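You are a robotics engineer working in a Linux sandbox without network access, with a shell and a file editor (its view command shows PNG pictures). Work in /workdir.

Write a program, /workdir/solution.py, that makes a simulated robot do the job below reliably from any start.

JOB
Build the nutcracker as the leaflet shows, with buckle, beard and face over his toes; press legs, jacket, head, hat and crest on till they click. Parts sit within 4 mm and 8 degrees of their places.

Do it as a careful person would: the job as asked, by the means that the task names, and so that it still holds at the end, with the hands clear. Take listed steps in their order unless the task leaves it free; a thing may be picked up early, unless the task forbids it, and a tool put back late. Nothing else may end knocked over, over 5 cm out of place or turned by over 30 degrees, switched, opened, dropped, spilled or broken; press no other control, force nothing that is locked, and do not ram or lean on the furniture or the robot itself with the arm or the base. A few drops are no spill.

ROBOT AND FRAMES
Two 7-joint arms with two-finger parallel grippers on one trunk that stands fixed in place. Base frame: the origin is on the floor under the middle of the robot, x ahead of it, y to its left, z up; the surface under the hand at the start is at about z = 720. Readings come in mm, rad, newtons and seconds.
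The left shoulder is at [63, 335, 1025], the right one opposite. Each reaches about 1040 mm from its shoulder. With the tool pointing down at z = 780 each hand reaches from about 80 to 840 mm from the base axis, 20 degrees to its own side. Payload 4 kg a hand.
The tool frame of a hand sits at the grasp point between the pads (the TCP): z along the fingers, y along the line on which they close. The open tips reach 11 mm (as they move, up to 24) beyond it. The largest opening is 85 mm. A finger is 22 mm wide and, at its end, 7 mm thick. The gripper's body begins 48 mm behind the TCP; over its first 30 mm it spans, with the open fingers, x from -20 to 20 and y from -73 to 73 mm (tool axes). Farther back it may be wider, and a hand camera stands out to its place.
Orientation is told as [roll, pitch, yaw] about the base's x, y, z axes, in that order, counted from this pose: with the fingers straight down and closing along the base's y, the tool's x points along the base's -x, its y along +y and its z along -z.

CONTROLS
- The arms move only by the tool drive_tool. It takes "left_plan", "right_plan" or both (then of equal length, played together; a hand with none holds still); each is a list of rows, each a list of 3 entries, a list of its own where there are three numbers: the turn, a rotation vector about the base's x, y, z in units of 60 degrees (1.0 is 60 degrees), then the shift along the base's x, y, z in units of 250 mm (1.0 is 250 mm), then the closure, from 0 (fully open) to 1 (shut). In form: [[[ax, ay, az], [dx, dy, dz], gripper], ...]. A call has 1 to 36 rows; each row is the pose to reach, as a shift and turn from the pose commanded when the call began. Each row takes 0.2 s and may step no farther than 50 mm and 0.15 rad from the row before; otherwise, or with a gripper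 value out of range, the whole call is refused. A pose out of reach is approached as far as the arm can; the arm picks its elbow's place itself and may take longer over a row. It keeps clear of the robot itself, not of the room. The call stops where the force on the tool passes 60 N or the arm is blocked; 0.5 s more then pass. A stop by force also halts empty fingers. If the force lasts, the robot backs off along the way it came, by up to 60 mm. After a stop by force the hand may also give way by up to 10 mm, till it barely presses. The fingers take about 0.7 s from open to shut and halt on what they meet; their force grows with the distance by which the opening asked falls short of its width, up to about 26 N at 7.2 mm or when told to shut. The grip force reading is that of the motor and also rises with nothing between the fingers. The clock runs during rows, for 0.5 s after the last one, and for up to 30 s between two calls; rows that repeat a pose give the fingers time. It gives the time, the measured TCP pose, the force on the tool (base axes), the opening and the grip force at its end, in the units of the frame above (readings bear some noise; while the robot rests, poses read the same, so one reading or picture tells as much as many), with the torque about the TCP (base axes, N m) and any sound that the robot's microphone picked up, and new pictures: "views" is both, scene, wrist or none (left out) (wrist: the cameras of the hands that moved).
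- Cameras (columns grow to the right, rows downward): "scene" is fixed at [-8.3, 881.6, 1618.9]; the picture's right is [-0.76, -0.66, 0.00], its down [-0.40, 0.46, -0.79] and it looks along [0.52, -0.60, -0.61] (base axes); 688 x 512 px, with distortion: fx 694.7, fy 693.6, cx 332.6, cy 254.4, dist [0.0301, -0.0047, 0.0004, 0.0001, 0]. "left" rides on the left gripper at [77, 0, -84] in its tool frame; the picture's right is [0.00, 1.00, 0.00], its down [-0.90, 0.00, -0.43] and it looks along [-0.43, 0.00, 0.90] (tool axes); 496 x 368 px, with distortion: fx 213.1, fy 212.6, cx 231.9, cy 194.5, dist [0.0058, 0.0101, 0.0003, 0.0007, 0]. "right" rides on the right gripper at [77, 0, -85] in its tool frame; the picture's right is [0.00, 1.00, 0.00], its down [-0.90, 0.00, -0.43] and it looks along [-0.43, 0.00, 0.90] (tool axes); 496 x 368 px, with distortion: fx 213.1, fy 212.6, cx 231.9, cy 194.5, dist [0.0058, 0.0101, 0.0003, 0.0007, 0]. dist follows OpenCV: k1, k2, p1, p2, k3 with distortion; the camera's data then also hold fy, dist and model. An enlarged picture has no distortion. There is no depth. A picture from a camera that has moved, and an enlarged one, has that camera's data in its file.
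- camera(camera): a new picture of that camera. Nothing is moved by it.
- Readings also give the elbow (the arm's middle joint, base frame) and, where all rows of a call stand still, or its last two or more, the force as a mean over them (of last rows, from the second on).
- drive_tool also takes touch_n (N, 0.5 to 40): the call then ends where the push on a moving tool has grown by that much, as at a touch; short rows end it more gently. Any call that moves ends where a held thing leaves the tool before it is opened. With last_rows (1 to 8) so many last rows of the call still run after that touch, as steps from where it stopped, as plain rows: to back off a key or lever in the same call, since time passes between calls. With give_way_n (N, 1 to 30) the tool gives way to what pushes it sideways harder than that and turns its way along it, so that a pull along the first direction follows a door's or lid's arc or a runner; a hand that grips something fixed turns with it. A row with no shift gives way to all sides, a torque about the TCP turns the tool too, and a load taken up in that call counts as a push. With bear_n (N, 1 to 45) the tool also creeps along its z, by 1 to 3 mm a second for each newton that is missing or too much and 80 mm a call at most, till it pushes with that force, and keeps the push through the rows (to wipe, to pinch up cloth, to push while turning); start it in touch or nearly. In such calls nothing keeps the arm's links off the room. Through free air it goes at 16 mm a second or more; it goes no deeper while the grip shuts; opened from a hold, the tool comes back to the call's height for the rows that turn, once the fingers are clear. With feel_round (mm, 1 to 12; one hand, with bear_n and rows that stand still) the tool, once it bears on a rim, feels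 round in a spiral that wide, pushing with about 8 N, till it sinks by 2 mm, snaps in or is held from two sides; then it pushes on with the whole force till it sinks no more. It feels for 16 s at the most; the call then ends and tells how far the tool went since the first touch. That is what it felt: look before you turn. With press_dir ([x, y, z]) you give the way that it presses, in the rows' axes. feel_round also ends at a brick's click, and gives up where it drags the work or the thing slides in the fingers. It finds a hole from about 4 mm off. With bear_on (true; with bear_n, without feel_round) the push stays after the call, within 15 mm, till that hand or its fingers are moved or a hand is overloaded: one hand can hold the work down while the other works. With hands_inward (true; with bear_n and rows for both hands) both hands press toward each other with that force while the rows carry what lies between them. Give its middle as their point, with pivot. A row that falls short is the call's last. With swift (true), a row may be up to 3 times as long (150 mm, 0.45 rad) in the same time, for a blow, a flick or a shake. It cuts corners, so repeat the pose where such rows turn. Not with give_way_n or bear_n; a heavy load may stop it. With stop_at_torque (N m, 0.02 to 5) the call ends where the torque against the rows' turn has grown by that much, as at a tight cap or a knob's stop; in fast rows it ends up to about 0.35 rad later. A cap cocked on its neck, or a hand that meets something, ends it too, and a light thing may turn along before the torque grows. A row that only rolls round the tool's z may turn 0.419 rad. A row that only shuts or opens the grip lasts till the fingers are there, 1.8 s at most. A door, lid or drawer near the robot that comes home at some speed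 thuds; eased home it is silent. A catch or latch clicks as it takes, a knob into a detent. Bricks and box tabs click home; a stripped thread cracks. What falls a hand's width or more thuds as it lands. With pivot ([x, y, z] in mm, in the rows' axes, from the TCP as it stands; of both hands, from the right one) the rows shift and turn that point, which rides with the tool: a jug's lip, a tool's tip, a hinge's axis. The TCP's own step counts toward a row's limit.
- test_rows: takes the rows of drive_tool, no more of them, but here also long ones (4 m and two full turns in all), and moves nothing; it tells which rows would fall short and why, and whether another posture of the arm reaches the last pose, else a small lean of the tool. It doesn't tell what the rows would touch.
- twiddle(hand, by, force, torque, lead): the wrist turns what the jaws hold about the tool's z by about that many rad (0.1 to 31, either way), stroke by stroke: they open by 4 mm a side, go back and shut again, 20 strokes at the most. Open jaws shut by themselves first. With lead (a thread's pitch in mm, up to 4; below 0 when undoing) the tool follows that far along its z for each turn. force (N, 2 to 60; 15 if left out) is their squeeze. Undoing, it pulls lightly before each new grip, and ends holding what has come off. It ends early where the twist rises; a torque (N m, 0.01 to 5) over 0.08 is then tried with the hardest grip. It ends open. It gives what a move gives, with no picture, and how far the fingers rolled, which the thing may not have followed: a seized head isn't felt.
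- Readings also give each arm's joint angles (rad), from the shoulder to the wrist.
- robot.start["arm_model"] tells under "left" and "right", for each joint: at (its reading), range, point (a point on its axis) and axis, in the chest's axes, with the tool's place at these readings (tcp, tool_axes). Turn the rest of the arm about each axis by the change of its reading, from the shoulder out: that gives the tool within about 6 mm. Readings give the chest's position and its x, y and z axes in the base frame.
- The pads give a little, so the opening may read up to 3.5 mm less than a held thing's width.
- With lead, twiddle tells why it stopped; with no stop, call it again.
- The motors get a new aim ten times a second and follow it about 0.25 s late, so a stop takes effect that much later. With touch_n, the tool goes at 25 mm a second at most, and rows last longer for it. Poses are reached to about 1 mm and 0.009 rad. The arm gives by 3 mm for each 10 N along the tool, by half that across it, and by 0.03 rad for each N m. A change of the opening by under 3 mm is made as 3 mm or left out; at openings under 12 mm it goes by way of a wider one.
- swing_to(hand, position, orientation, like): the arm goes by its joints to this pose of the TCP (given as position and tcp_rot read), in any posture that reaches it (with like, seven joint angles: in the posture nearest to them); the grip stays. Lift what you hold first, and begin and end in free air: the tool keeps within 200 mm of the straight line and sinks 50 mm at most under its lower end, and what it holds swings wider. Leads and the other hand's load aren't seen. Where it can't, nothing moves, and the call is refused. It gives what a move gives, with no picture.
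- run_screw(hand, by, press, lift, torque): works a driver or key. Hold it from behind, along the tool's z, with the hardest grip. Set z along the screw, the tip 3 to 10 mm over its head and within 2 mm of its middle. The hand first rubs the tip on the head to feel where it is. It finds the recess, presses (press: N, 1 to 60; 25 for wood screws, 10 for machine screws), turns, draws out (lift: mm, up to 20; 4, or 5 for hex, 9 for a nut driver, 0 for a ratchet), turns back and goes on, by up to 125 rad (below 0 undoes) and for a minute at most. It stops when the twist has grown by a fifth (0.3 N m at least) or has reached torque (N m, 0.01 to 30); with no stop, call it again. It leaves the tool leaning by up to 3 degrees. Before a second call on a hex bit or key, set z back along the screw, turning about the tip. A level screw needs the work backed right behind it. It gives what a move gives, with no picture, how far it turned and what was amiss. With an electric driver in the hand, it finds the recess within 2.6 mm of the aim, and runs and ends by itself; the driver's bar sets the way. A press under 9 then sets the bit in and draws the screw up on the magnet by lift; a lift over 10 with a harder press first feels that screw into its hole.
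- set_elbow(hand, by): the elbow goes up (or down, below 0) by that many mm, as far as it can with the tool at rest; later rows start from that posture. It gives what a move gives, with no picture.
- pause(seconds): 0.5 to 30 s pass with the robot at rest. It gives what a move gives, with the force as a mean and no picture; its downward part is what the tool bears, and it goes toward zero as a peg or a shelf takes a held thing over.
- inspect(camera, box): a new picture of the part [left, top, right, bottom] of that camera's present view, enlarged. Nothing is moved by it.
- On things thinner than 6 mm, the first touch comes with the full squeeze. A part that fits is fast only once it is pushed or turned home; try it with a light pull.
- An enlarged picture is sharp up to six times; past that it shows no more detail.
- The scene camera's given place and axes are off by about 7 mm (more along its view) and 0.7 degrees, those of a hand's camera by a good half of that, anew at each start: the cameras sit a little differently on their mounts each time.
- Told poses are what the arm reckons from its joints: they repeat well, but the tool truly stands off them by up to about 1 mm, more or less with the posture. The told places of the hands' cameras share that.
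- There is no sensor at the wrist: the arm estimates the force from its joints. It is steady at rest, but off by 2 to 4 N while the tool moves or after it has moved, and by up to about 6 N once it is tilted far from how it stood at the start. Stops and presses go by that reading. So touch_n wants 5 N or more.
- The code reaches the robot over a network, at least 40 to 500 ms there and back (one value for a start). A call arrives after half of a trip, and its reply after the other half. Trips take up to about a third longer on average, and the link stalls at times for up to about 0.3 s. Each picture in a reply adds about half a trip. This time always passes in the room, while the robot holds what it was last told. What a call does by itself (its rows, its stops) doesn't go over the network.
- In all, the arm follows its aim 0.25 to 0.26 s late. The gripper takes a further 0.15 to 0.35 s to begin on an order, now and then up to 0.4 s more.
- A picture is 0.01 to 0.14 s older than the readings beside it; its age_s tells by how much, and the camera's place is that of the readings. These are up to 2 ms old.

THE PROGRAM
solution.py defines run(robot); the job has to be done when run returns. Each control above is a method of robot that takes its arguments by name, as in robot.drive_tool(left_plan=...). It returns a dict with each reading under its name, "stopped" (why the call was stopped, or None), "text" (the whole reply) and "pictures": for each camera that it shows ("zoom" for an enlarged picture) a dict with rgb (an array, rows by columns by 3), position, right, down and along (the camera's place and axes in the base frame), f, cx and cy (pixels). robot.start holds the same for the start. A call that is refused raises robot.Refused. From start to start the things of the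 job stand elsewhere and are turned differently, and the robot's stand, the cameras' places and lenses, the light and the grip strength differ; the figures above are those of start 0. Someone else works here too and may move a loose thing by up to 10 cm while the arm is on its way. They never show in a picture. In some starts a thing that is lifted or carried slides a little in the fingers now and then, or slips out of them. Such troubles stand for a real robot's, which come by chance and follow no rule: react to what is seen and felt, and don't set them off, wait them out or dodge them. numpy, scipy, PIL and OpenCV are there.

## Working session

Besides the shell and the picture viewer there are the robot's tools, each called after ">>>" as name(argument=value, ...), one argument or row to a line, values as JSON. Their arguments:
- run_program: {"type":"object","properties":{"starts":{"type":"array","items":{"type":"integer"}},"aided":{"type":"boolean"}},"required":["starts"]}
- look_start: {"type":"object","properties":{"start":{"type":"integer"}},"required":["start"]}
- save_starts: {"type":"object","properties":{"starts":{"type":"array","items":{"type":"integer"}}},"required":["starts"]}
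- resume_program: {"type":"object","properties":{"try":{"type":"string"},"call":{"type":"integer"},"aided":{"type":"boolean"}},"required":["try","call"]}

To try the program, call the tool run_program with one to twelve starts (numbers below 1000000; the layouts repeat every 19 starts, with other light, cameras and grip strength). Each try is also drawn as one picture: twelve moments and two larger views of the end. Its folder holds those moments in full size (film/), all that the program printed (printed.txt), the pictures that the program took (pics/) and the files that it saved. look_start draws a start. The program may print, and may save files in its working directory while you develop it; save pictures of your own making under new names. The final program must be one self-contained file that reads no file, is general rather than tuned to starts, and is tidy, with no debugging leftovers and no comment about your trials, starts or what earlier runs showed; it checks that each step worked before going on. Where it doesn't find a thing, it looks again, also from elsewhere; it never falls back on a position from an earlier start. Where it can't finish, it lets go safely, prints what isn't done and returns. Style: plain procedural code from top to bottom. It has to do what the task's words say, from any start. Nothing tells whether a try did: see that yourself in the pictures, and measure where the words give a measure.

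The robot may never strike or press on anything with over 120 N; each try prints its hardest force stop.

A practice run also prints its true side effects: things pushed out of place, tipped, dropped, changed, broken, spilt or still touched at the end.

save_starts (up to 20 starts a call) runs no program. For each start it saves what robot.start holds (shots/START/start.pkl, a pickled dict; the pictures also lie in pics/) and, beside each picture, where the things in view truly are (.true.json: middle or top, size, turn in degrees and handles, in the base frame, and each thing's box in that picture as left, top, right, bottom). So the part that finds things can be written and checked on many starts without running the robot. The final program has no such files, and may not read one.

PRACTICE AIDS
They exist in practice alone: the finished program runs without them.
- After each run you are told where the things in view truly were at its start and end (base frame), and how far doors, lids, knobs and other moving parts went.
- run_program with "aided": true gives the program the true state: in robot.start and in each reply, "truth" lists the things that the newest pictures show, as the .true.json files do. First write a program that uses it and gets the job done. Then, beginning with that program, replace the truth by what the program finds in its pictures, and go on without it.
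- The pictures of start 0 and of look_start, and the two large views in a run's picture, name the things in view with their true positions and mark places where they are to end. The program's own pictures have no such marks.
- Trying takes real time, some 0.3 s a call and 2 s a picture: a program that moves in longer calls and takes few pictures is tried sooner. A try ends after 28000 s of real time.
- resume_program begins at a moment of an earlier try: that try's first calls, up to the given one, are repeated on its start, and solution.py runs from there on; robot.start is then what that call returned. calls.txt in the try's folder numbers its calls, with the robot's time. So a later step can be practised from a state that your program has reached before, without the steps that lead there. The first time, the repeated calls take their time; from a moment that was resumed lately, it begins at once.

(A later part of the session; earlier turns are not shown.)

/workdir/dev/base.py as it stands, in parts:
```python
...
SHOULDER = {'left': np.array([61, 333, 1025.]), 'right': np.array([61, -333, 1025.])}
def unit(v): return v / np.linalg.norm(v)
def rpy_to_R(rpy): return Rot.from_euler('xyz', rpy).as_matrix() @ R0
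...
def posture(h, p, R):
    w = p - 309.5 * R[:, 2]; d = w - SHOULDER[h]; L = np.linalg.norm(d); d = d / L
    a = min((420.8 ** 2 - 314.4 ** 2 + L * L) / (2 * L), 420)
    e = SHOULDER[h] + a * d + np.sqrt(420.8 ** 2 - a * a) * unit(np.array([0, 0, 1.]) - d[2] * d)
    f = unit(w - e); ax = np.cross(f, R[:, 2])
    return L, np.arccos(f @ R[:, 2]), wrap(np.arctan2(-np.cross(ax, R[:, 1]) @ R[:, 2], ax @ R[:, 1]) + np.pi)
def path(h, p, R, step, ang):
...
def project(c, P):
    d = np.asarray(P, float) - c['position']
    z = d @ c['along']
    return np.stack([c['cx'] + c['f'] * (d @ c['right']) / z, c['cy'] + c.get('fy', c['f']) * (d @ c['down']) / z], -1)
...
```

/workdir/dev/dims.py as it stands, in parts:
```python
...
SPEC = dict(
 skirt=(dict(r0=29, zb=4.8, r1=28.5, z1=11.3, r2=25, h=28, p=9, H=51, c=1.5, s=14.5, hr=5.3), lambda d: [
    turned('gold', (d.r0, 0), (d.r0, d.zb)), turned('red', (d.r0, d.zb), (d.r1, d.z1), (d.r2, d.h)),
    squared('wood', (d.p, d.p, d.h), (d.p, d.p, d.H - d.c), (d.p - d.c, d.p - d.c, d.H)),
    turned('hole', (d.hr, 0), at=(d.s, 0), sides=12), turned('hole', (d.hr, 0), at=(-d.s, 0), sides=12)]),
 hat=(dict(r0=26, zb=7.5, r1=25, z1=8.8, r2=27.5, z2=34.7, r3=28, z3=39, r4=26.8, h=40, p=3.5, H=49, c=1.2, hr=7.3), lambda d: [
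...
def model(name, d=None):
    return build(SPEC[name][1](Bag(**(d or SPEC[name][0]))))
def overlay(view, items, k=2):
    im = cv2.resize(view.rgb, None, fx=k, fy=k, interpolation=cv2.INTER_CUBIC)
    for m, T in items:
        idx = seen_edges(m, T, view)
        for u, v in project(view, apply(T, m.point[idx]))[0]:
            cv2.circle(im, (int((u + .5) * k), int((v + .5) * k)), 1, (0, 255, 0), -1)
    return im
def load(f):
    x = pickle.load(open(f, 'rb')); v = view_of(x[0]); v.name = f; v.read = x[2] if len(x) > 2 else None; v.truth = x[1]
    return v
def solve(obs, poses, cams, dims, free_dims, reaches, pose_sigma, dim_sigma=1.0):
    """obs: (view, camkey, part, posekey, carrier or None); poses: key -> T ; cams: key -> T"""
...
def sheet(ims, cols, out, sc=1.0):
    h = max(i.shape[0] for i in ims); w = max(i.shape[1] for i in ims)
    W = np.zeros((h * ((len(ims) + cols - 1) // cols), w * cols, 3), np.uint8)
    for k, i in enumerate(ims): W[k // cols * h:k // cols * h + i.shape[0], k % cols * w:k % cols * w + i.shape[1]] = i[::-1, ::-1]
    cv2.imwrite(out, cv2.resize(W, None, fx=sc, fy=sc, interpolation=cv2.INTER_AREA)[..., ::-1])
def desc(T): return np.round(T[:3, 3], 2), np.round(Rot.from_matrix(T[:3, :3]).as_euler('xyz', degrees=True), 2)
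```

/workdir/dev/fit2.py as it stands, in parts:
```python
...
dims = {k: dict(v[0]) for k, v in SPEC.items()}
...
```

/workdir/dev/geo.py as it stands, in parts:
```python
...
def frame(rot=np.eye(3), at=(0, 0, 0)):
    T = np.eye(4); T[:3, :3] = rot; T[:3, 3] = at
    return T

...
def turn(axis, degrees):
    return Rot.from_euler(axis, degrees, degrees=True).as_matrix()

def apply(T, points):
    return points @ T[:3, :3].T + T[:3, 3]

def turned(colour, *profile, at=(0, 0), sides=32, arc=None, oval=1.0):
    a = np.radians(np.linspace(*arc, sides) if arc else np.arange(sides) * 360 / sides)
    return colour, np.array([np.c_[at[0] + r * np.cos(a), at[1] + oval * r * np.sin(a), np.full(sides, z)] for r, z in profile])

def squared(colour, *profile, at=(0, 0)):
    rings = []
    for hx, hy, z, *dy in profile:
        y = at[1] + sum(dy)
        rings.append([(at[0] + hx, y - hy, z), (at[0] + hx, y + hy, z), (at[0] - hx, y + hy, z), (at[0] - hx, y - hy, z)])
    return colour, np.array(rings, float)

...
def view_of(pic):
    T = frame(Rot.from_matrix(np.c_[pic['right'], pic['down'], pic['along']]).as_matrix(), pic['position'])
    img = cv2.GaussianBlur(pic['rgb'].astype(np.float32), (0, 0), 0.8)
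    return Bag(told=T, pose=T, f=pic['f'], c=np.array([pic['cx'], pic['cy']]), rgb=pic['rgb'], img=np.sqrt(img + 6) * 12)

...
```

View /tmp/a.png

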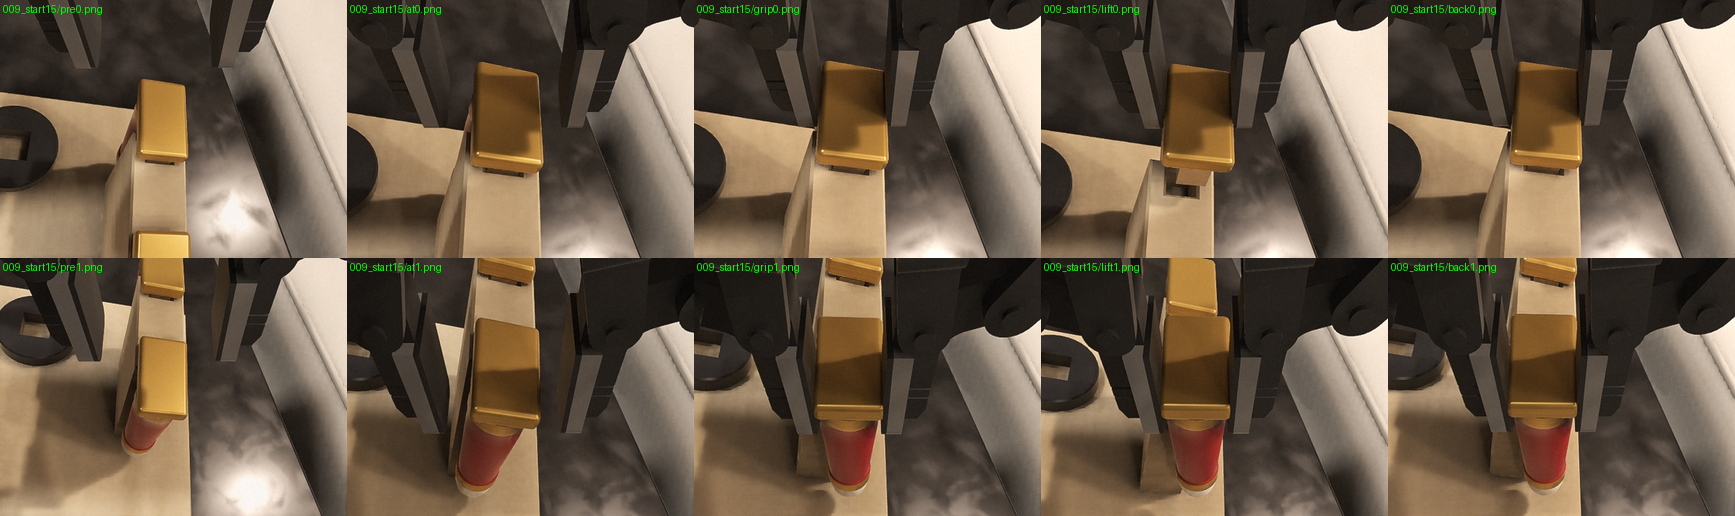

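View /tmp/b.png

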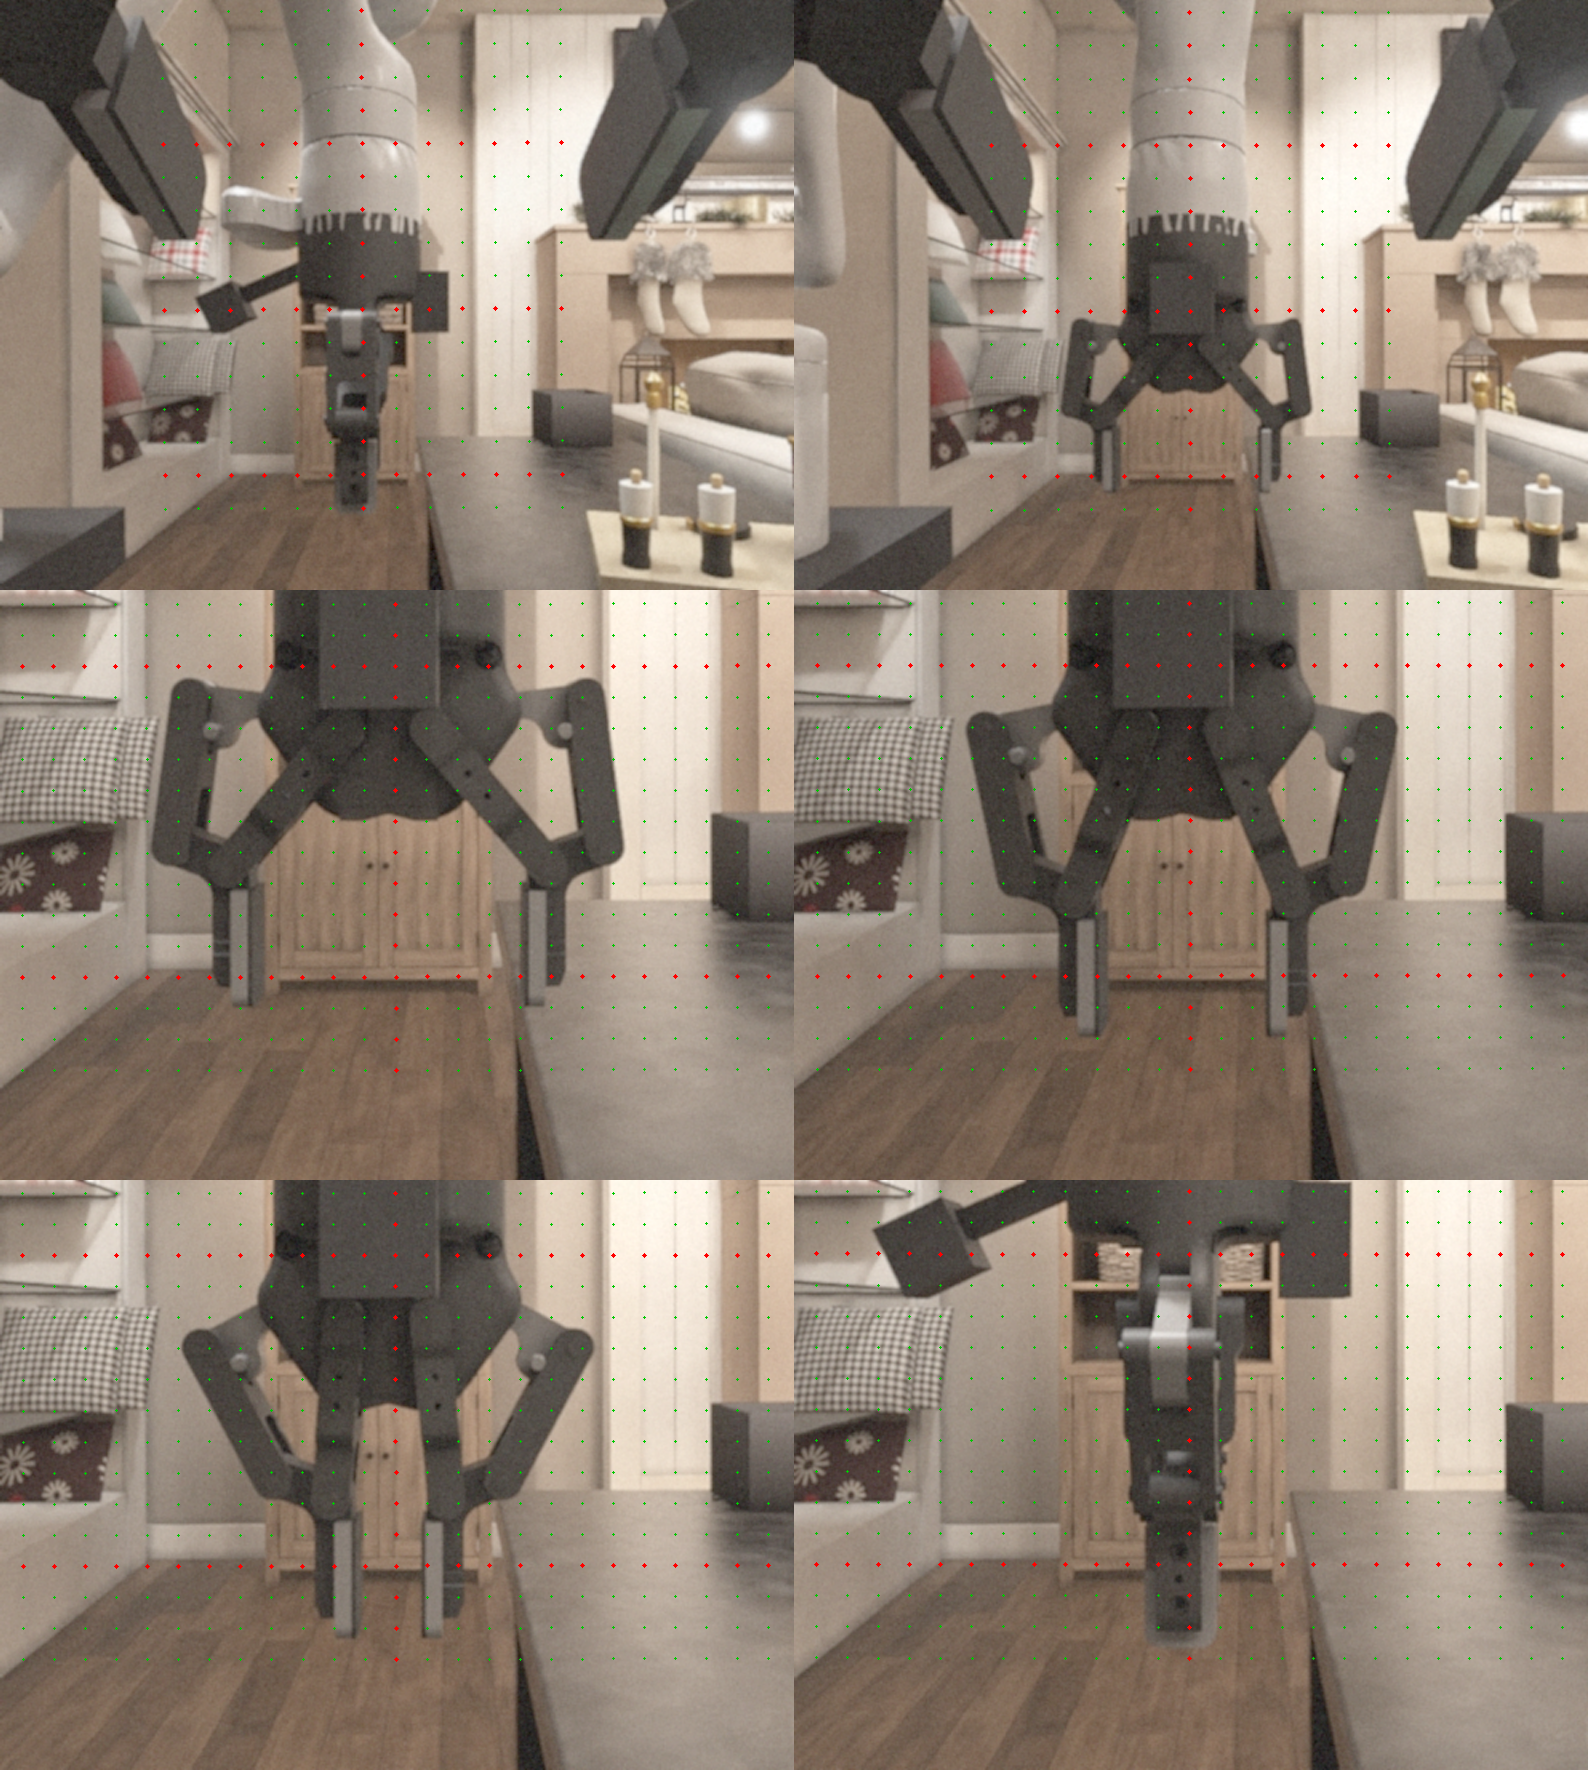

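```bash
cd /workdir; cat > /tmp/j.py <<'E'
import pickle, glob, numpy as np, sys, json
sys.path.insert(0,'/workdir/dev')
from base import *
np.set_printoptions(precision=2, suppress=True, linewidth=200)
st=pickle.load(open('shots/0/start.pkl','rb'))
print(st.keys()); print({k:(v if k!='rgb' else v.shape) for k,v in st['pictures']['left'].items()})
for h in ('left','right'):
    m=st['arm_model'][h]
    print(h, json.dumps(m)[:1500])
seen=set()
for f in sorted(glob.glob('runs/00[35689]*/*.pkl')):
    x=pickle.load(open(f,'rb'))
    if len(x)<3: continue
    r=x[2]
    for h in SHOULDER:
        q=tuple(np.round(r[h+'_joint angles'],1))
        if q in seen: continue
        seen.add(q)
        p=np.array(r[h+'_position']); R=rpy_to_R(r[h+'_tcp_rot'])
        w=p-309.5*R[:,2]; d=unit(w-SHOULDER[h]); e=np.array(r[h+'_elbow'])-SHOULDER[h]; e-=e@d*d
        up=unit(np.array([0,0,1.])-d[2]*d); sw=np.degrees(np.arctan2(np.cross(up,e)@d, up@e))
        L,j6,u=posture(h,p,R)
        print(f[5:30].ljust(26),h[0],'L%4d tilt%4d swivel%4d'%(L,np.degrees(np.arccos(-R[2,2])),sw),np.array(q),'model j6 %.1f u %.1f'%(j6,u*(1 if h=='right' else -1)))
E
python3 /tmp/j.py | cut -c1-1600 | head -90
cat > /tmp/k.py <<'E'
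import json,numpy as np,collections
acc=collections.defaultdict(list)
for s in range(19):
    T={}
    for c in ('scene','left','right'):
        for t in json.load(open(f'/workdir/shots/{s}/pics/000_{c}.true.json'))['things']: T[t['name'],tuple(t['centre'])]=t
    b=[t for t in T.values() if 'board' in t['name']]
    if not b: continue
    b=b[0]; a=np.radians(b['yaw']); R=np.array([[np.cos(a),-np.sin(a)],[np.sin(a),np.cos(a)]])
    for t in T.values():
        if any(k in t['name'] for k in ('leg','arm','staff','belt')):
            p=(np.array(t['centre'][:2])-b['centre'][:2])@R
            acc[t['name'],int(round(p[0]/30)),int(round(p[1]/30))].append([*p,(t['yaw']-b['yaw']+90)%360-90])
for k,v in acc.items(): print(k,len(v),np.round(np.mean(v,0),1),np.round(np.std(v,0),1))
E
python3 /tmp/k.py
```

```text
dict_keys(['stopped', 'text', 'time', 'left_position', 'left_tcp_rot', 'left_force', 'left_moment', 'left_finger_gap', 'left_grip_force', 'left_joint angles', 'left_elbow', 'right_position', 'right_tcp_rot', 'right_force', 'right_moment', 'right_finger_gap', 'right_grip_force', 'right_joint angles', 'right_elbow', 'chest position', 'chest axes', 'pictures', 'arm_model'])
{'position': array([ 457.1,  396. , 1065. ]), 'right': array([ 0.,  1., -0.]), 'down': array([ 0.9 , -0.  ,  0.43]), 'along': array([ 0.43, -0.  , -0.9 ]), 'f': 213.1, 'cx': 231.9, 'cy': 194.5, 'fy': 212.6, 'dist': array([0.01, 0.01, 0.  , 0.  , 0.  ]), 'model': 'radial', 'age_s': 0.027, 'rgb': (368, 496, 3)}
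left {"at": [0.51644, 0.64368, 1.13761, 1.50988, -0.59027, 1.36572, -2.47558], "range": [[-3.05433, 3.05433], [-2.19911, 2.19911], [-3.05433, 3.05433], [0.03491, 2.53073], [-3.05433, 3.05433], [-2.04204, 2.04204], [-3.05433, 3.05433]], "point": [[60.0, 330.0, -128.4], [62.7, 334.7, 0.0], [175.6, 277.9, 168.3], [288.1, 210.9, 333.1], [451.4, 332.3, 287.4], [533.1, 396.1, 265.9], [533.4, 396.0, 98.5]], "axis": [[0.0, 0.0, -1.0], [0.4938, 0.8696, 0.0], [0.5218, -0.2963, 0.7999], [-0.4241, 0.7236, 0.5446], [0.7706, 0.6042, -0.2027], [-0.6171, 0.7869, -0.0005], [0.0011, 0.0002, -1.0]], "slides": [false, false, false, false, false, false, false], "tcp": [533.6, 396.0, -43.6], "tool_axes": [[-1.0, 0.0009, -0.0011], [0.0009, 1.0, 0.0002], [0.0011, 0.0002, -1.0]]}
right {"at": [0.15324, 0.59865, -0.5229, 1.2521, 0.2913, 1.3631, 2.48308], "range": [[-3.05433, 3.05433], [-2.19911, 2.19911], [-3.05433, 3.05433], [0.03491, 2.53073], [-3.05433, 3.05433], [-2.04204, 2.04204], [-3.05433, 3.05433]], "point": [[60.0, -330.0, -128.4], [60.8, -335.3, 0.0], [179.0, -323.5, 173.8], [292.7, -300.4, 349.4], [450.5, -170.4, 308.5], [532.4, -106.8, 286.8], [532.5, -106.4, 119.4]], "axis": [[0.0, 0.0, 1.0], [-0.1526, 0.9883, 0.0], [-0.5569, -0.086, -0.8261], [-0.5399, 0.7933, 0.2814], [-0.7739, -0.5993, 0.2047], [-0.6123, 0.7907, 0.0003], [-0.001, -0.0011, 1.0]], "slides": [false, false, false, false, false, false, false], "tcp": [532.6, -106.3, -22.7], "tool_axes": [[-1.0, -0.0004, -0.001], [-0.0004, 1.0, 0.0011], [0.001, 0.0011, -1.0]]}
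005_start3/arm_own.pkl     l L 734 tilt   0 swivel -25 [ 0.1  1.3  0.3  0.  -0.3  1.8 -1.6] model j6 1.7 u -1.7
005_start3/arm_own.pkl     r L 517 tilt   0 swivel -29 [ 0.7  0.4  1.3  1.6 -0.4  1.4 -2.9] model j6 1.3 u 3.0
005_start3/arm_side0.pkl   l L 630 tilt   0 swivel -12 [ 0.4  0.6 -0.3  1.1  0.2  1.5  0.9] model j6 1.5 u 1.0
005_start3/arm_side0.pkl   r L 504 tilt  54 swivel -14 [ 0.4  0.5  0.5  1.7 -1.2  1.4 -1. ] model j6 1.2 u -1.1
005_start3/arm_side1.pkl   l L 626 tilt   0 swivel   0 [ 0.6  0.5  0.   1.1 -0.   1.5 -0.5] model j6 1.5 u -0.5
005_start3/arm_under.pkl   l L 472 tilt  69 swivel -12 [-0.3  0.7 -0.3  1.8 -1.1  1.2  0.8] model j6 1.4 u 0.9
005_start3/belt_own.pkl    l L 698 tilt   0 swivel  30 [ 0.1  1.1  0.6  0.7 -0.5  1.5 -2.8] model j6 1.5 u -3.0
005_start3/belt_side0.pkl  l L 614 tilt   0 swivel -14 [ 0.3  0.6 -0.4  1.2  0.2  1.4  0.9] model j6 1.4 u 1.0
005_start3/belt_side1.pkl  l L 612 tilt   0 swivel  -1 [ 0.5  0.6 -0.   1.2  0.   1.4 -0.5] model j6 1.4 u -0.5
005_start3/belt_under.pkl  l L 469 tilt  69 swivel -17 [-0.4  0.7 -0.4  1.8 -1.1  1.1  0.8] model j6 1.4 u 0.9
005_start3/hat_own.pkl     l L 518 tilt   0 swivel   8 [ 0.2  0.2  0.5  1.6 -0.1  1.3 -2.5] model j6 1.3 u -2.6
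005_start3/hat_own.pkl     r L 734 tilt   0 swivel  34 [-0.   1.3  0.3  0.  -0.3  1.8  2.1] model j6 1.7 u 2.1
005_start3/hat_side0.pkl   l L 504 tilt  54 swivel   0 [ 0.1  0.5  0.   1.6 -1.1  1.2 -1.1] model j6 1.2 u -1.1
005_start3/hat_side0.pkl   r L 611 tilt   0 swivel -11 [ 0.7  0.6  0.4  1.2 -0.2  1.4  1.2] model j6 1.4 u 1.1
005_start3/hat_side1.pkl   l L 503 tilt  54 swivel   0 [ 0.1  0.5  0.   1.7 -1.1  1.2 -1.1] model j6 1.2 u -1.1
005_start3/hat_side1.pkl   r L 608 tilt   0 swivel -27 [ 0.9  0.6  0.8  1.2 -0.4  1.4 -0.2] model j6 1.4 u -0.5
005_start3/hat_under.pkl   r L 466 tilt  70 swivel -11 [ 0.2  0.7  0.3  1.8 -1.4  1.5  0.9] model j6 1.3 u 0.9
005_start3/head_own.pkl    r L 638 tilt   0 swivel -11 [ 0.1  0.8  0.3  1.1 -0.2  1.3 -0.5] model j6 1.3 u -0.6
005_start3/head_side0.pkl  l L 505 tilt  54 swivel   1 [ 0.1  0.5  0.1  1.6 -1.1  1.2 -1.1] model j6 1.2 u -1.1
005_start3/head_side0.pkl  r L 608 tilt   0 swivel  11 [ 0.4  0.6 -0.3  1.2  0.2  1.4  0.9] model j6 1.4 u 1.0
005_start3/head_side1.pkl  l L 504 tilt  54 swivel   1 [ 0.1  0.5  0.1  1.7 -1.1  1.2 -1.1] model j6 1.2 u -1.1
005_start3/head_side1.pkl  r L 607 tilt   0 swivel  -1 [ 0.6  0.6  0.1  1.2 -0.   1.4 -0.5] model j6 1.4 u -0.5
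005_start3/head_under.pkl  r L 467 tilt  69 swivel  14 [-0.3  0.7 -0.4  1.8 -1.2  1.1  0.8] model j6 1.3 u 0.9
005_start3/jacket_own.pkl  r L 557 tilt   0 swivel  -5 [ 0.3  0.6  0.2  1.4 -0.1  1.1 -0.1] model j6 1.1 u -0.2
005_start3/jacket_side0.p  r L 610 tilt   0 swivel   9 [ 0.4  0.6 -0.2  1.2  0.1  1.4  0.9] model j6 1.4 u 1.0
005_start3/jacket_side1.p  r L 611 tilt   0 swivel  -2 [ 0.6  0.6  0.1  1.2 -0.1  1.4 -0.5] model j6 1.4 u -0.5
005_start3/jacket_under.p  r L 469 tilt  70 swivel  12 [-0.3  0.7 -0.3  1.8 -1.2  1.2  0.8] model j6 1.3 u 0.9
005_start3/leg_own.pkl     l L 605 tilt   0 swivel  16 [ 0.3  0.8  0.4  1.2 -0.3  1.2 -2.6] model j6 1.2 u -2.8
005_start3/leg_own.pkl     r L 516 tilt   0 swivel  -2 [-0.   0.2  0.2  1.6 -0.   1.3  3. ] model j6 1.3 u 3.0
005_start3/leg_side0.pkl   l L 618 tilt   0 swivel -24 [ 0.2  0.6 -0.6  1.1  0.4  1.5  0.8] model j6 1.4 u 1.0
005_start3/leg_side1.pkl   l L 618 tilt   0 swivel -10 [ 0.4  0.6 -0.3  1.2  0.1  1.4 -0.6] model j6 1.4 u -0.5
005_start3/leg_under.pkl   l L 468 tilt  69 swivel -35 [-0.6  0.8 -0.8  1.8 -0.8  0.9  0.6] model j6 1.4 u 0.9
005_start3/skirt_own.pkl   r L 652 tilt   0 swivel  13 [ 0.3  0.9 -0.2  1.   0.2  1.3  1.4] model j6 1.3 u 1.5
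005_start3/skirt_side1.pk  r L 606 tilt   0 swivel  -4 [ 0.6  0.6  0.2  1.2 -0.1  1.4 -0.5] model j6 1.4 u -0.5
006_start0/cal0.pkl        l L 733 tilt  17 swivel  37 [ 0.4  1.4  0.8  0.1 -0.8  2.  -3.1] model j6 1.9 u -3.1
006_start0/cal0.pkl        r L 487 tilt   0 swivel   9 [-0.5  0.3 -0.4  1.7  0.1  1.2  2.8] model j6 1.2 u 3.0
006_start0/cal1.pkl        l L 450 tilt  19 swivel  37 [ 1.   0.7  1.1  1.9 -1.1  0.8 -2.2] model j6 0.4 u -3.1
006_start0/cal2.pkl        l L 573 tilt   9 swivel  36 [ 0.7  0.9  0.8  1.4 -0.9  1.1 -1.7] model j6 0.9 u -2.2
006_start0/cal3.pkl        l L 632 tilt   5 swivel  36 [ 0.7  1.   0.8  1.1 -0.6  1.3 -1.2] model j6 1.2 u -1.6
006_start0/cal4.pkl        l L 625 tilt   0 swivel   0 [ 0.3  0.9  0.   1.1 -0.   1.1 -0.7] model j6 1.1 u -0.7
006_start0/cal5.pkl        l L 693 tilt   4 swivel -24 [ 0.2  1.1 -0.4  0.7  0.4  1.5  0. ] model j6 1.5 u 0.2
006_start0/cal6.pkl        l L 638 tilt   4 swivel -32 [ 0.1  1.  -0.6  1.   0.6  1.3  0.9] model j6 1.2 u 1.2
006_start0/cal7.pkl        l L 590 tilt   9 swivel -37 [ 0.1  1.  -0.8  1.3  0.9  1.2  1.5] model j6 0.9 u 1.9
006_start0/step00.pkl      l L 621 tilt   0 swivel  42 [ 0.7  1.   0.9  1.2 -0.8  1.3 -2.7] model j6 1.1 u -3.1
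008_start2/arm_own.pkl     l L 732 tilt   0 swivel  32 [ 0.1  1.3  0.7  0.2 -0.7  1.7 -1.9] model j6 1.7 u -2.0
008_start2/arm_own.pkl     r L 563 tilt   0 swivel  20 [-0.5  0.8 -0.5  1.4  0.4  1.   2.4] model j6 1.0 u 2.7
008_start2/arm_pre.pkl     l L 734 tilt   0 swivel -12 [ 0.1  1.3  0.7  0.  -0.7  1.8 -2. ] model j6 1.7 u -2.0
008_start2/arm_side0.pkl   l L 618 tilt   0 swivel -34 [ 0.1  0.7 -0.8  1.1  0.5  1.5  2.3] model j6 1.4 u 2.6
008_start2/arm_side0.pkl   r L 490 tilt  59 swivel  -4 [ 0.2  0.5  0.2  1.7 -1.2  1.3 -1. ] model j6 1.2 u -1.0
008_start2/arm_side1.pkl   l L 618 tilt   0 swivel  32 [ 1.   0.6  0.9  1.2 -0.5  1.5 -0.2] model j6 1.4 u -0.5
008_start2/arm_side2.pkl   l L 619 tilt   0 swivel -15 [ 0.3  0.6 -0.4  1.1  0.2  1.4  0.9] model j6 1.4 u 1.0
008_start2/arm_side3.pkl   l L 535 tilt  35 swivel -21 [-0.2  0.5 -0.7  1.5 -0.3  1.   1.4] model j6 1.1 u 1.7
008_start2/belt.pkl        l L 702 tilt   0 swivel -50 [ 0.4  1.2 -0.9  0.6  0.8  1.5  1.4] model j6 1.4 u 1.7
008_start2/crest.pkl       l L 521 tilt   0 swivel  46 [ 0.8  0.6  1.4  1.6 -0.6  1.4 -2.2] model j6 1.2 u -2.8
008_start2/jacket.pkl      r L 733 tilt   0 swivel  42 [-0.1  1.4 -0.5  0.1  0.4  1.7  2.5] model j6 1.7 u 2.5
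008_start2/skirt.pkl       r L 671 tilt   0 swivel -36 [ 0.7  1.1  0.7  0.9 -0.7  1.4  0.7] model j6 1.3 u 0.4
009_start15/at0.pkl        l L 710 tilt  17 swivel -45 [-0.2  1.3 -0.8  0.5  0.7  1.2  1.7] model j6 1.2 u 1.9
009_start15/at0.pkl        r L 482 tilt   0 swivel -44 [ 1.   0.6  1.5  1.8 -0.6  1.4 -2.5] model j6 1.2 u 3.1
009_start15/at1.pkl        l L 704 tilt  14 swivel -40 [-0.1  1.2 -0.7  0.6  0.7  1.2  1.6] model j6 1.2 u 1.8
009_start15/fing_x20.pkl   l L 443 tilt   0 swivel -40 [-0.3  0.8 -1.1  1.9  0.8  1.   2. ] model j6 0.8 u 2.7
009_start15/fing_x20.pkl   r L 415 tilt  64 swivel   5 [-0.1  0.6 -0.1  2.  -1.3  1.1 -0.6] model j6 1.2 u -0.6
009_start15/fing_y20.pkl   l L 442 tilt   0 swivel  29 [ 1.   0.7  0.9  1.9 -0.7  0.9 -1.3] model j6 0.7 u -2.0
009_start15/hand_x.pkl     l L 442 tilt   0 swivel -19 [-0.   0.6 -0.6  1.9  0.4  0.8  2.3] model j6 0.7 u 2.7
009_start15/lift0.pkl      l L 715 tilt  17 swivel -45 [-0.2  1.2 -0.8  0.4  0.7  1.3  1.7] model j6 1.2 u 1.9
009_start15/lift1.pkl      l L 708 tilt  14 swivel -40 [-0.1  1.2 -0.7  0.5  0.7  1.3  1.6] model j6 1.2 u 1.8
009_start15/pre0.pkl       l L 707 tilt  16 swivel -45 [-0.2  1.2 -0.8  0.5  0.7  1.3  1.7] model j6 1.2 u 1.9
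009_start15/pre1.pkl       l L 704 tilt  13 swivel -41 [-0.1  1.2 -0.7  0.6  0.7  1.3  1.6] model j6 1.2 u 1.8
('buckled belt', -1, 0) 10 [-44.8   3.7   0. ] [0.2 0.5 0. ]
('sleeved arm', 1, 2) 10 [31.6 74.6  0. ] [0.5 0.2 0. ]
('sleeved arm', -1, 2) 6 [-31.7  74.7 180. ] [0.3 0.3 0. ]
('parade staff', -1, -2) 18 [-40.2 -55.    0. ] [0.3 0.4 0. ]
('booted leg', 2, -3) 18 [ 60. -85.   0.] [0.6 0.4 0. ]
('booted leg', 2, -1) 18 [ 60.1 -24.9   0. ] [0.2 0.5 0. ]
('sleeved arm', 1, 3) 8 [31.4 75.5  0. ] [0.3 0.2 0. ]
('sleeved arm', -1, 3) 12 [-32.   75.2 180. ] [0.3 0.2 0. ]
('buckled belt', -2, 0) 8 [-45.4   3.7   0. ] [0.2 0.4 0. ]
```

```bash
cd /workdir; cat > /tmp/l.py <<'E'
import sys; sys.path.insert(0,'/workdir/dev')
from dims import *
def wire(v,T,im,k):
    for a,b in [((-210,-96.5,0),(210,-96.5,0)),((-210,-96.5,0),(-210,96.5,0)),((210,-96.5,0),(210,96.5,0)),((-210,-96.5,0),(-210,56,265)),((210,-96.5,0),(210,56,265)),((-210,56,265),(210,56,265)),((-210,96.5,265),(-210,96.5,0)),((210,96.5,265),(210,96.5,0))]:
        P=np.linspace(a,b,30); uv,X=project(v,apply(T,P))
        for (u,w),z in zip(uv,X[:,2]):
            if z>20: cv2.circle(im,(int((u+.5)*k),int((w+.5)*k)),1,(0,255,0),-1)
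ims=[]
for s,c,y,cams in [(0,(860,-41),-91,('scene','right')),(2,(850,-78),-91,('scene','left')),(4,(860,60),-86,('scene','right'))]:
    st=pickle.load(open(f'shots/{s}/start.pkl','rb'))
    for cam in cams:
        v=view_of(st['pictures'][cam]); k=1 if cam=='scene' else 1.387
        im=cv2.resize(v.rgb,None,fx=k,fy=k); wire(v,frame(turn('z',y),(*c,720)),im,k); ims.append(im[::-1,::-1] if cam=='scene' else im)
sheet(ims,2,'/tmp/b.png')
E
python3 /tmp/l.py
```

```text
(no output)
```

View /tmp/b.png

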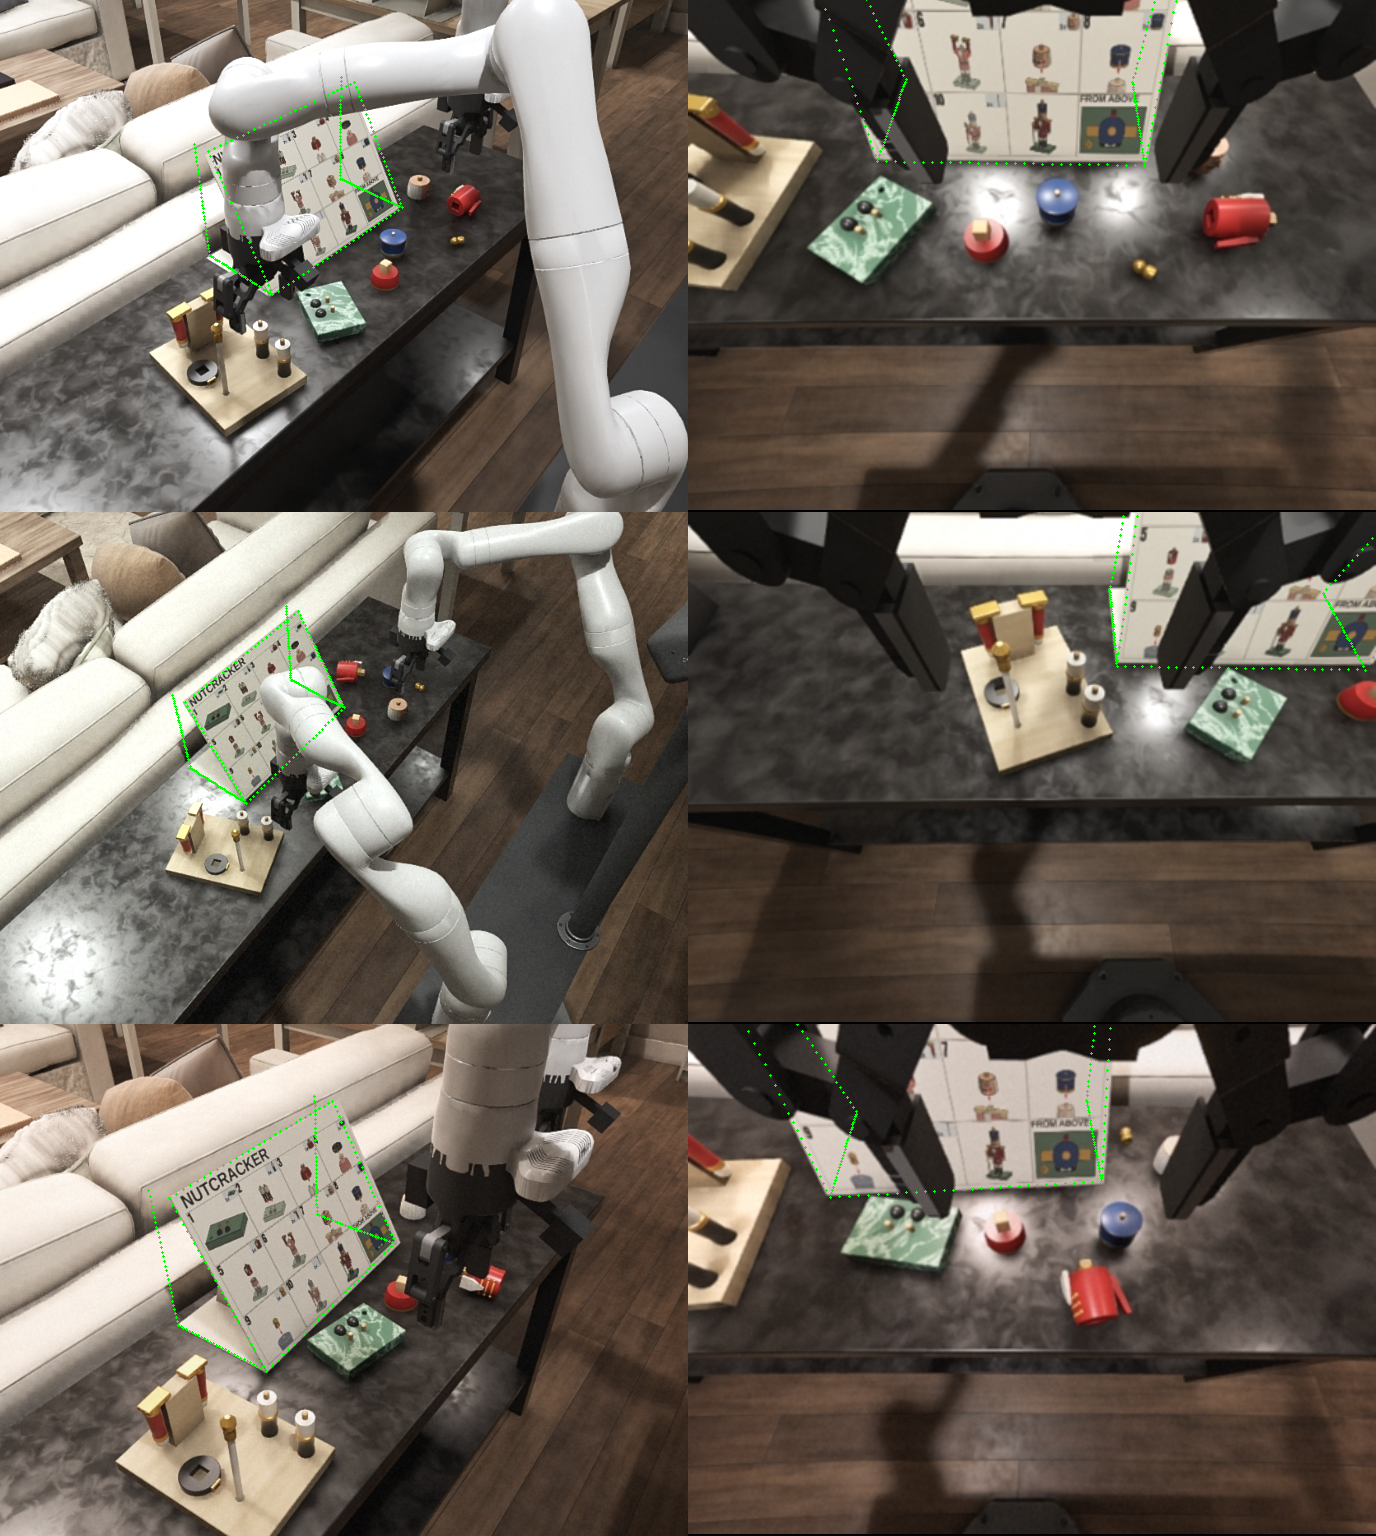

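```bash
cd /workdir; cat dev/fit2.py | head -40; cat > /tmp/f3.py <<'E'
import sys; sys.path.insert(0,'/workdir/dev')
from dims import *
SPEC['arm']=(dict(ex=18.8, ey=10.8, ez=6.2, c=0.8, sx=7.7, r0=10.6, z0=-7.4, r1=8.4, z1=-61, rc=9.2, z2=-67, rh=7.6, z3=-76, px=-13.3, pa=4, pb=5, pz=-11), lambda d: [
    squared('gold', (d.ex-d.c, d.ey-d.c, 0), (d.ex, d.ey, d.c), (d.ex, d.ey, d.ez-d.c), (d.ex-d.c, d.ey-d.c, d.ez)), turned('gold', (d.r0, d.z0), (d.r0, 0), at=(d.sx, 0), sides=20), turned('red', (d.r1, d.z1), (d.r0, d.z0), at=(d.sx, 0), sides=20),
    turned('gold', (d.rc, d.z2), (d.rc, d.z1), at=(d.sx, 0), sides=20), turned('white', (d.rh * .6, d.z3), (d.rh, d.z3 + 5), (d.rh * .85, d.z2), at=(d.sx, 0), sides=20),
    squared('wood', (d.pa-1,d.pb-1,d.pz),(d.pa,d.pb,d.pz+1),(d.pa,d.pb,0),at=(d.px,0))])
def tool(r,h): return frame(Rot.from_euler('xyz',r[h+'_tcp_rot']).as_matrix()@np.diag([-1.,1,-1]), r[h+'_position'])
vs=[load(f'runs/008_start2/arm_{n}.pkl') for n in ('own','side0','side1','side2','side3')]
G=np.linalg.inv(tool(vs[0].read,'left')); 
obs=[(v,'l' if i==0 else 'r','arm','a',tool(v.read,'left')) for i,v in enumerate(vs)]
poses={'a':frame(np.diag([-1.,1,-1]),(8,0,10))}; cams={'l':np.eye(4),'r':np.eye(4)}; dims={'arm':dict(SPEC['arm'][0])}
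solve(obs,poses,cams,dims,{},[14,12,10,8,6,5,4],lambda k:[3,3,3,.05,.05,.05])
print(solve(obs,poses,cams,dims,{'arm':list(dims['arm'])},[6,5,4,4,3,3,2,2],lambda k:[3,3,3,.05,.05,.05]))
print({k:round(v,1) for k,v in dims['arm'].items()}, desc(poses['a']), [desc(c) for c in cams.values()])
ims=[overlay(v,[(model('arm',dims['arm']),c@poses['a'])],1.3) for v,_,_,_,c in obs]
SPEC['board']=(dict(a=85,b=115,h=21,c0=1,px=26,py=11,pc=75,H=110,sx=20,sa=5.3,sb=6.3), lambda d: [
    squared('wood', (d.a, d.b, 0), (d.a, d.b, d.h - d.c0), (d.a - d.c0, d.b - d.c0, d.h)), squared('wood', (d.px, d.py, d.h), (d.px, d.py, d.H), at=(0, d.pc))])
vs=[load(f'runs/003_start0/{n}.pkl') for n in ('board0','board1','board2','arm0_0','arm0_1','arm0_2','arm1_0','arm1_1','arm1_2')]
B=frame(turn('z',-97),(684,359,720)); dims['board']=dict(SPEC['board'][0])
poses={'b':B,'a0':B@frame(turn('y',3),(33.5,75,110)),'a1':B@frame(turn('z',180)@turn('y',3),(-33.5,75,110))}; cams={'l':frame(at=(0,0,-8))}
obs=[(v,'l',p,k,None) for v in vs for p,k in (('board','b'),('arm','a0'),('arm','a1'))]
solve(obs,poses,cams,dims,{},[14,12,10,8,6,5,4],lambda k:[3,3,1,.02,.02,.05])
solve(obs,poses,cams,dims,{'board':list(dims['board'])[:8]},[8,6,5,4,4,3,3,2,2],lambda k:[3,3,1,.02,.02,.05],2)
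print({k:round(v,1) for k,v in dims['board'].items()}, desc(poses['b']),[desc(np.linalg.inv(poses['b'])@poses[k]) for k in ('a0','a1')], [desc(c) for c in cams.values()])
ims+=[overlay(v,[(model('board',dims['board']),poses['b'])]+[(model('arm',dims['arm']),poses[k]) for k in ('a0','a1')],1.3) for v in vs[:4]]
sheet(ims,3,'/tmp/b.png',0.9)
E
python3 /tmp/f3.py
```

```text
from dims import *
from base import rpy_to_R
D = '/workdir/runs/003_start0/'; E = '/workdir/runs/005_start3/'
dims = {k: dict(v[0]) for k, v in SPEC.items()}
def lying(yaw, tilt, c, mid, roll=0):
    R = turn('z', yaw) @ turn('y', tilt) @ turn('z', roll); return frame(R, np.array(c) - R @ mid)
poses = dict(skirt=frame(turn('z', 1), (625, -17, 720)), hat=frame(at=(676, -111, 720)), head=frame(turn('z', -55), np.array([761, -334, 720]) + turn('z', -55) @ [0, 3.5, 0]),
   plinth=frame(turn('z', 151), (642, 133, 720)))
views = {k: [load(D + f'{k}{i}.pkl') for i in range(3)] for k in ['skirt', 'hat', 'head', 'plinth', 'jacket', 'crest']}
obs = [(v, 'r', k, k, None) for k in poses for v in views[k]]
np.set_printoptions(suppress=True)
cams = dict(r=frame(spin(np.radians([.12, -.06, .34])), (-.47, -1.59, -.23)), l=np.eye(4), r3=np.eye(4), l3=np.eye(4))
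sig = lambda k: [1, 1, .02, 1e-4, 1e-4, .02] if k in ('skirt', 'hat', 'head', 'plinth', 'board', 'leg0', 'leg1', 'belt') else [1, 1, 1, .02, .02, .02]
# jacket and crest: brute force initial guess
poses['jacket'] = lying(-90 + 3, 94, (641, -351, 747), [0, 4, 38.5], 180); poses['crest'] = lying(55, 90, (584, -220, 729), [0, 0, 14])
obs += [(v, 'r', k, k, None) for k in ('jacket', 'crest') for v in views[k]]
B = frame(turn('z', -97), (684, 359, 720)); poses['board'] = B
poses.update(leg0=frame(at=(592, 309, 741)), leg1=frame(at=(652, 302, 741)), belt=frame(turn('z', -97), np.array([693, 403, 741]) + turn('z', -97) @ [0, 1.5, 0]), staff=frame(at=(634, 405, 725)))
for k, c, yaw in (('arm0', (754, 318, 795), -97), ('arm1', (762, 381, 795), 83)): poses[k] = lying(yaw, 3, c, [0, 0, -34])
for k, part, f in [('board', 'board', 'board{}'), ('leg0', 'leg', 'leg0_{}'), ('leg1', 'leg', 'leg1_{}'), ('belt', 'belt', 'belt0_{}'), ('staff', 'staff', 'staff0_{}'), ('staff', 'staff', 'board{}'), ('arm0', 'arm', 'arm0_{}'), ('arm1', 'arm', 'arm1_{}')]:
    obs += [(load(D + f.format(i) + '.pkl'), 'l', part, k, None) for i in range(3)]
n_static = len(obs)
for part, h, z in [('skirt', 'right', 29), ('jacket', 'right', 50), ('head', 'right', 32), ('hat', 'right', 32), ('leg', 'left', 67), ('belt', 'left', 23.4)]:
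    for s in ('own', 'side0', 'side1', 'under'):
        v = load(E + f'{part}_{s}.pkl'); r = v.read
        C = frame(rpy_to_R(r[h + '_tcp_rot']), r[h + '_position'])
        R = np.diag([-1., 1, -1]) @ turn('z', 90 if h == 'right' else -90)
        poses[part + s] = frame(R, (0, 0, z))
        obs.append((v, (h[0] if s == 'own' else 'lr'[h == 'left']) + '3', part, part + s, C))
print(np.round(solve(obs, poses, cams, dims, {}, [30, 30, 20, 20, 15, 10, 10, 6, 6, 4, 4], sig), 1))
fixed = dict(board=['a','b','h'], plinth=['a','b','H'], belt=['r','h'], leg=['H'], skirt=['H'], hat=['H'], head=['H'], jacket=['H'], staff=['H'])
free = {k: [a for a in dims[k] if a not in fixed.get(k, [])] for k in dims}
print(np.round(solve(obs, poses, cams, dims, free, [8, 8, 6, 6, 4, 4, 3, 3, 3, 2.5, 2.5, 2.5], sig, 0.7), 1))
for k in cams: print(k, desc(cams[k]))
for k in poses: print(k, *desc(poses[k]))
for k in dims: print(k, ', '.join(f'{a}={b:.2f}' for a, b in dims[k].items()))
pickle.dump((dims, poses, cams), open('fit2.pkl', 'wb'))
ims = [overlay(v, [(model(k, dims[k]), (np.eye(4) if C is None else C) @ poses[pk])]) for v, _, k, pk, C in obs]
sheet(ims[12:15], 3, '/tmp/a.png', 0.55); sheet(ims[18:21] + ims[27:30] + ims[36:39], 3, '/tmp/b.png', 0.55); sheet(ims[n_static:n_static + 12], 4, '/tmp/c.png', 0.5)
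[np.float64(0.8940208479762077), np.float64(0.8524285405874252), np.float64(1.0128520568832755), np.float64(0.7830914109945297), np.float64(0.8797908648848534)]
{'ex': np.float64(18.9), 'ey': np.float64(10.2), 'ez': np.float64(5.0), 'c': np.float64(-0.0), 'sx': np.float64(8.9), 'r0': np.float64(10.6), 'z0': np.float64(-6.7), 'r1': np.float64(7.9), 'z1': np.float64(-58.2), 'rc': np.float64(8.5), 'z2': np.float64(-65.0), 'rh': np.float64(7.8), 'z3': np.float64(-73.2), 'px': np.float64(-11.8), 'pa': np.float64(3.9), 'pb': np.float64(4.9), 'pz': np.float64(-8.9)} (array([ 7.57, -0.04, 17.36]), array([179.93,  -0.83, 179.54])) [(array([ 0.04, -4.12, -0.12]), array([ 0.13, -0.12, -0.  ])), (array([-1.77, -5.54,  0.48]), array([ 0.3 ,  0.1 , -0.03]))]
{'a': np.float64(84.8), 'b': np.float64(114.7), 'h': np.float64(18.3), 'c0': np.float64(0.0), 'px': np.float64(28.1), 'py': np.float64(11.1), 'pc': np.float64(74.6), 'H': np.float64(108.1), 'sx': 20, 'sa': 5.3, 'sb': 6.3} (array([684.16, 358.15, 720.89]), array([  0.17,  -0.24, -96.81])) [(array([ 33.23,  75.14, 102.43]), array([-0.34,  4.77,  1.8 ])), (array([-32.97,  74.1 , 103.9 ]), array([3.000e-02, 3.790e+00, 1.792e+02]))] [(array([ 0.61, -2.07, -8.47]), array([ 0.37,  0.03, -0.42]))]
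```

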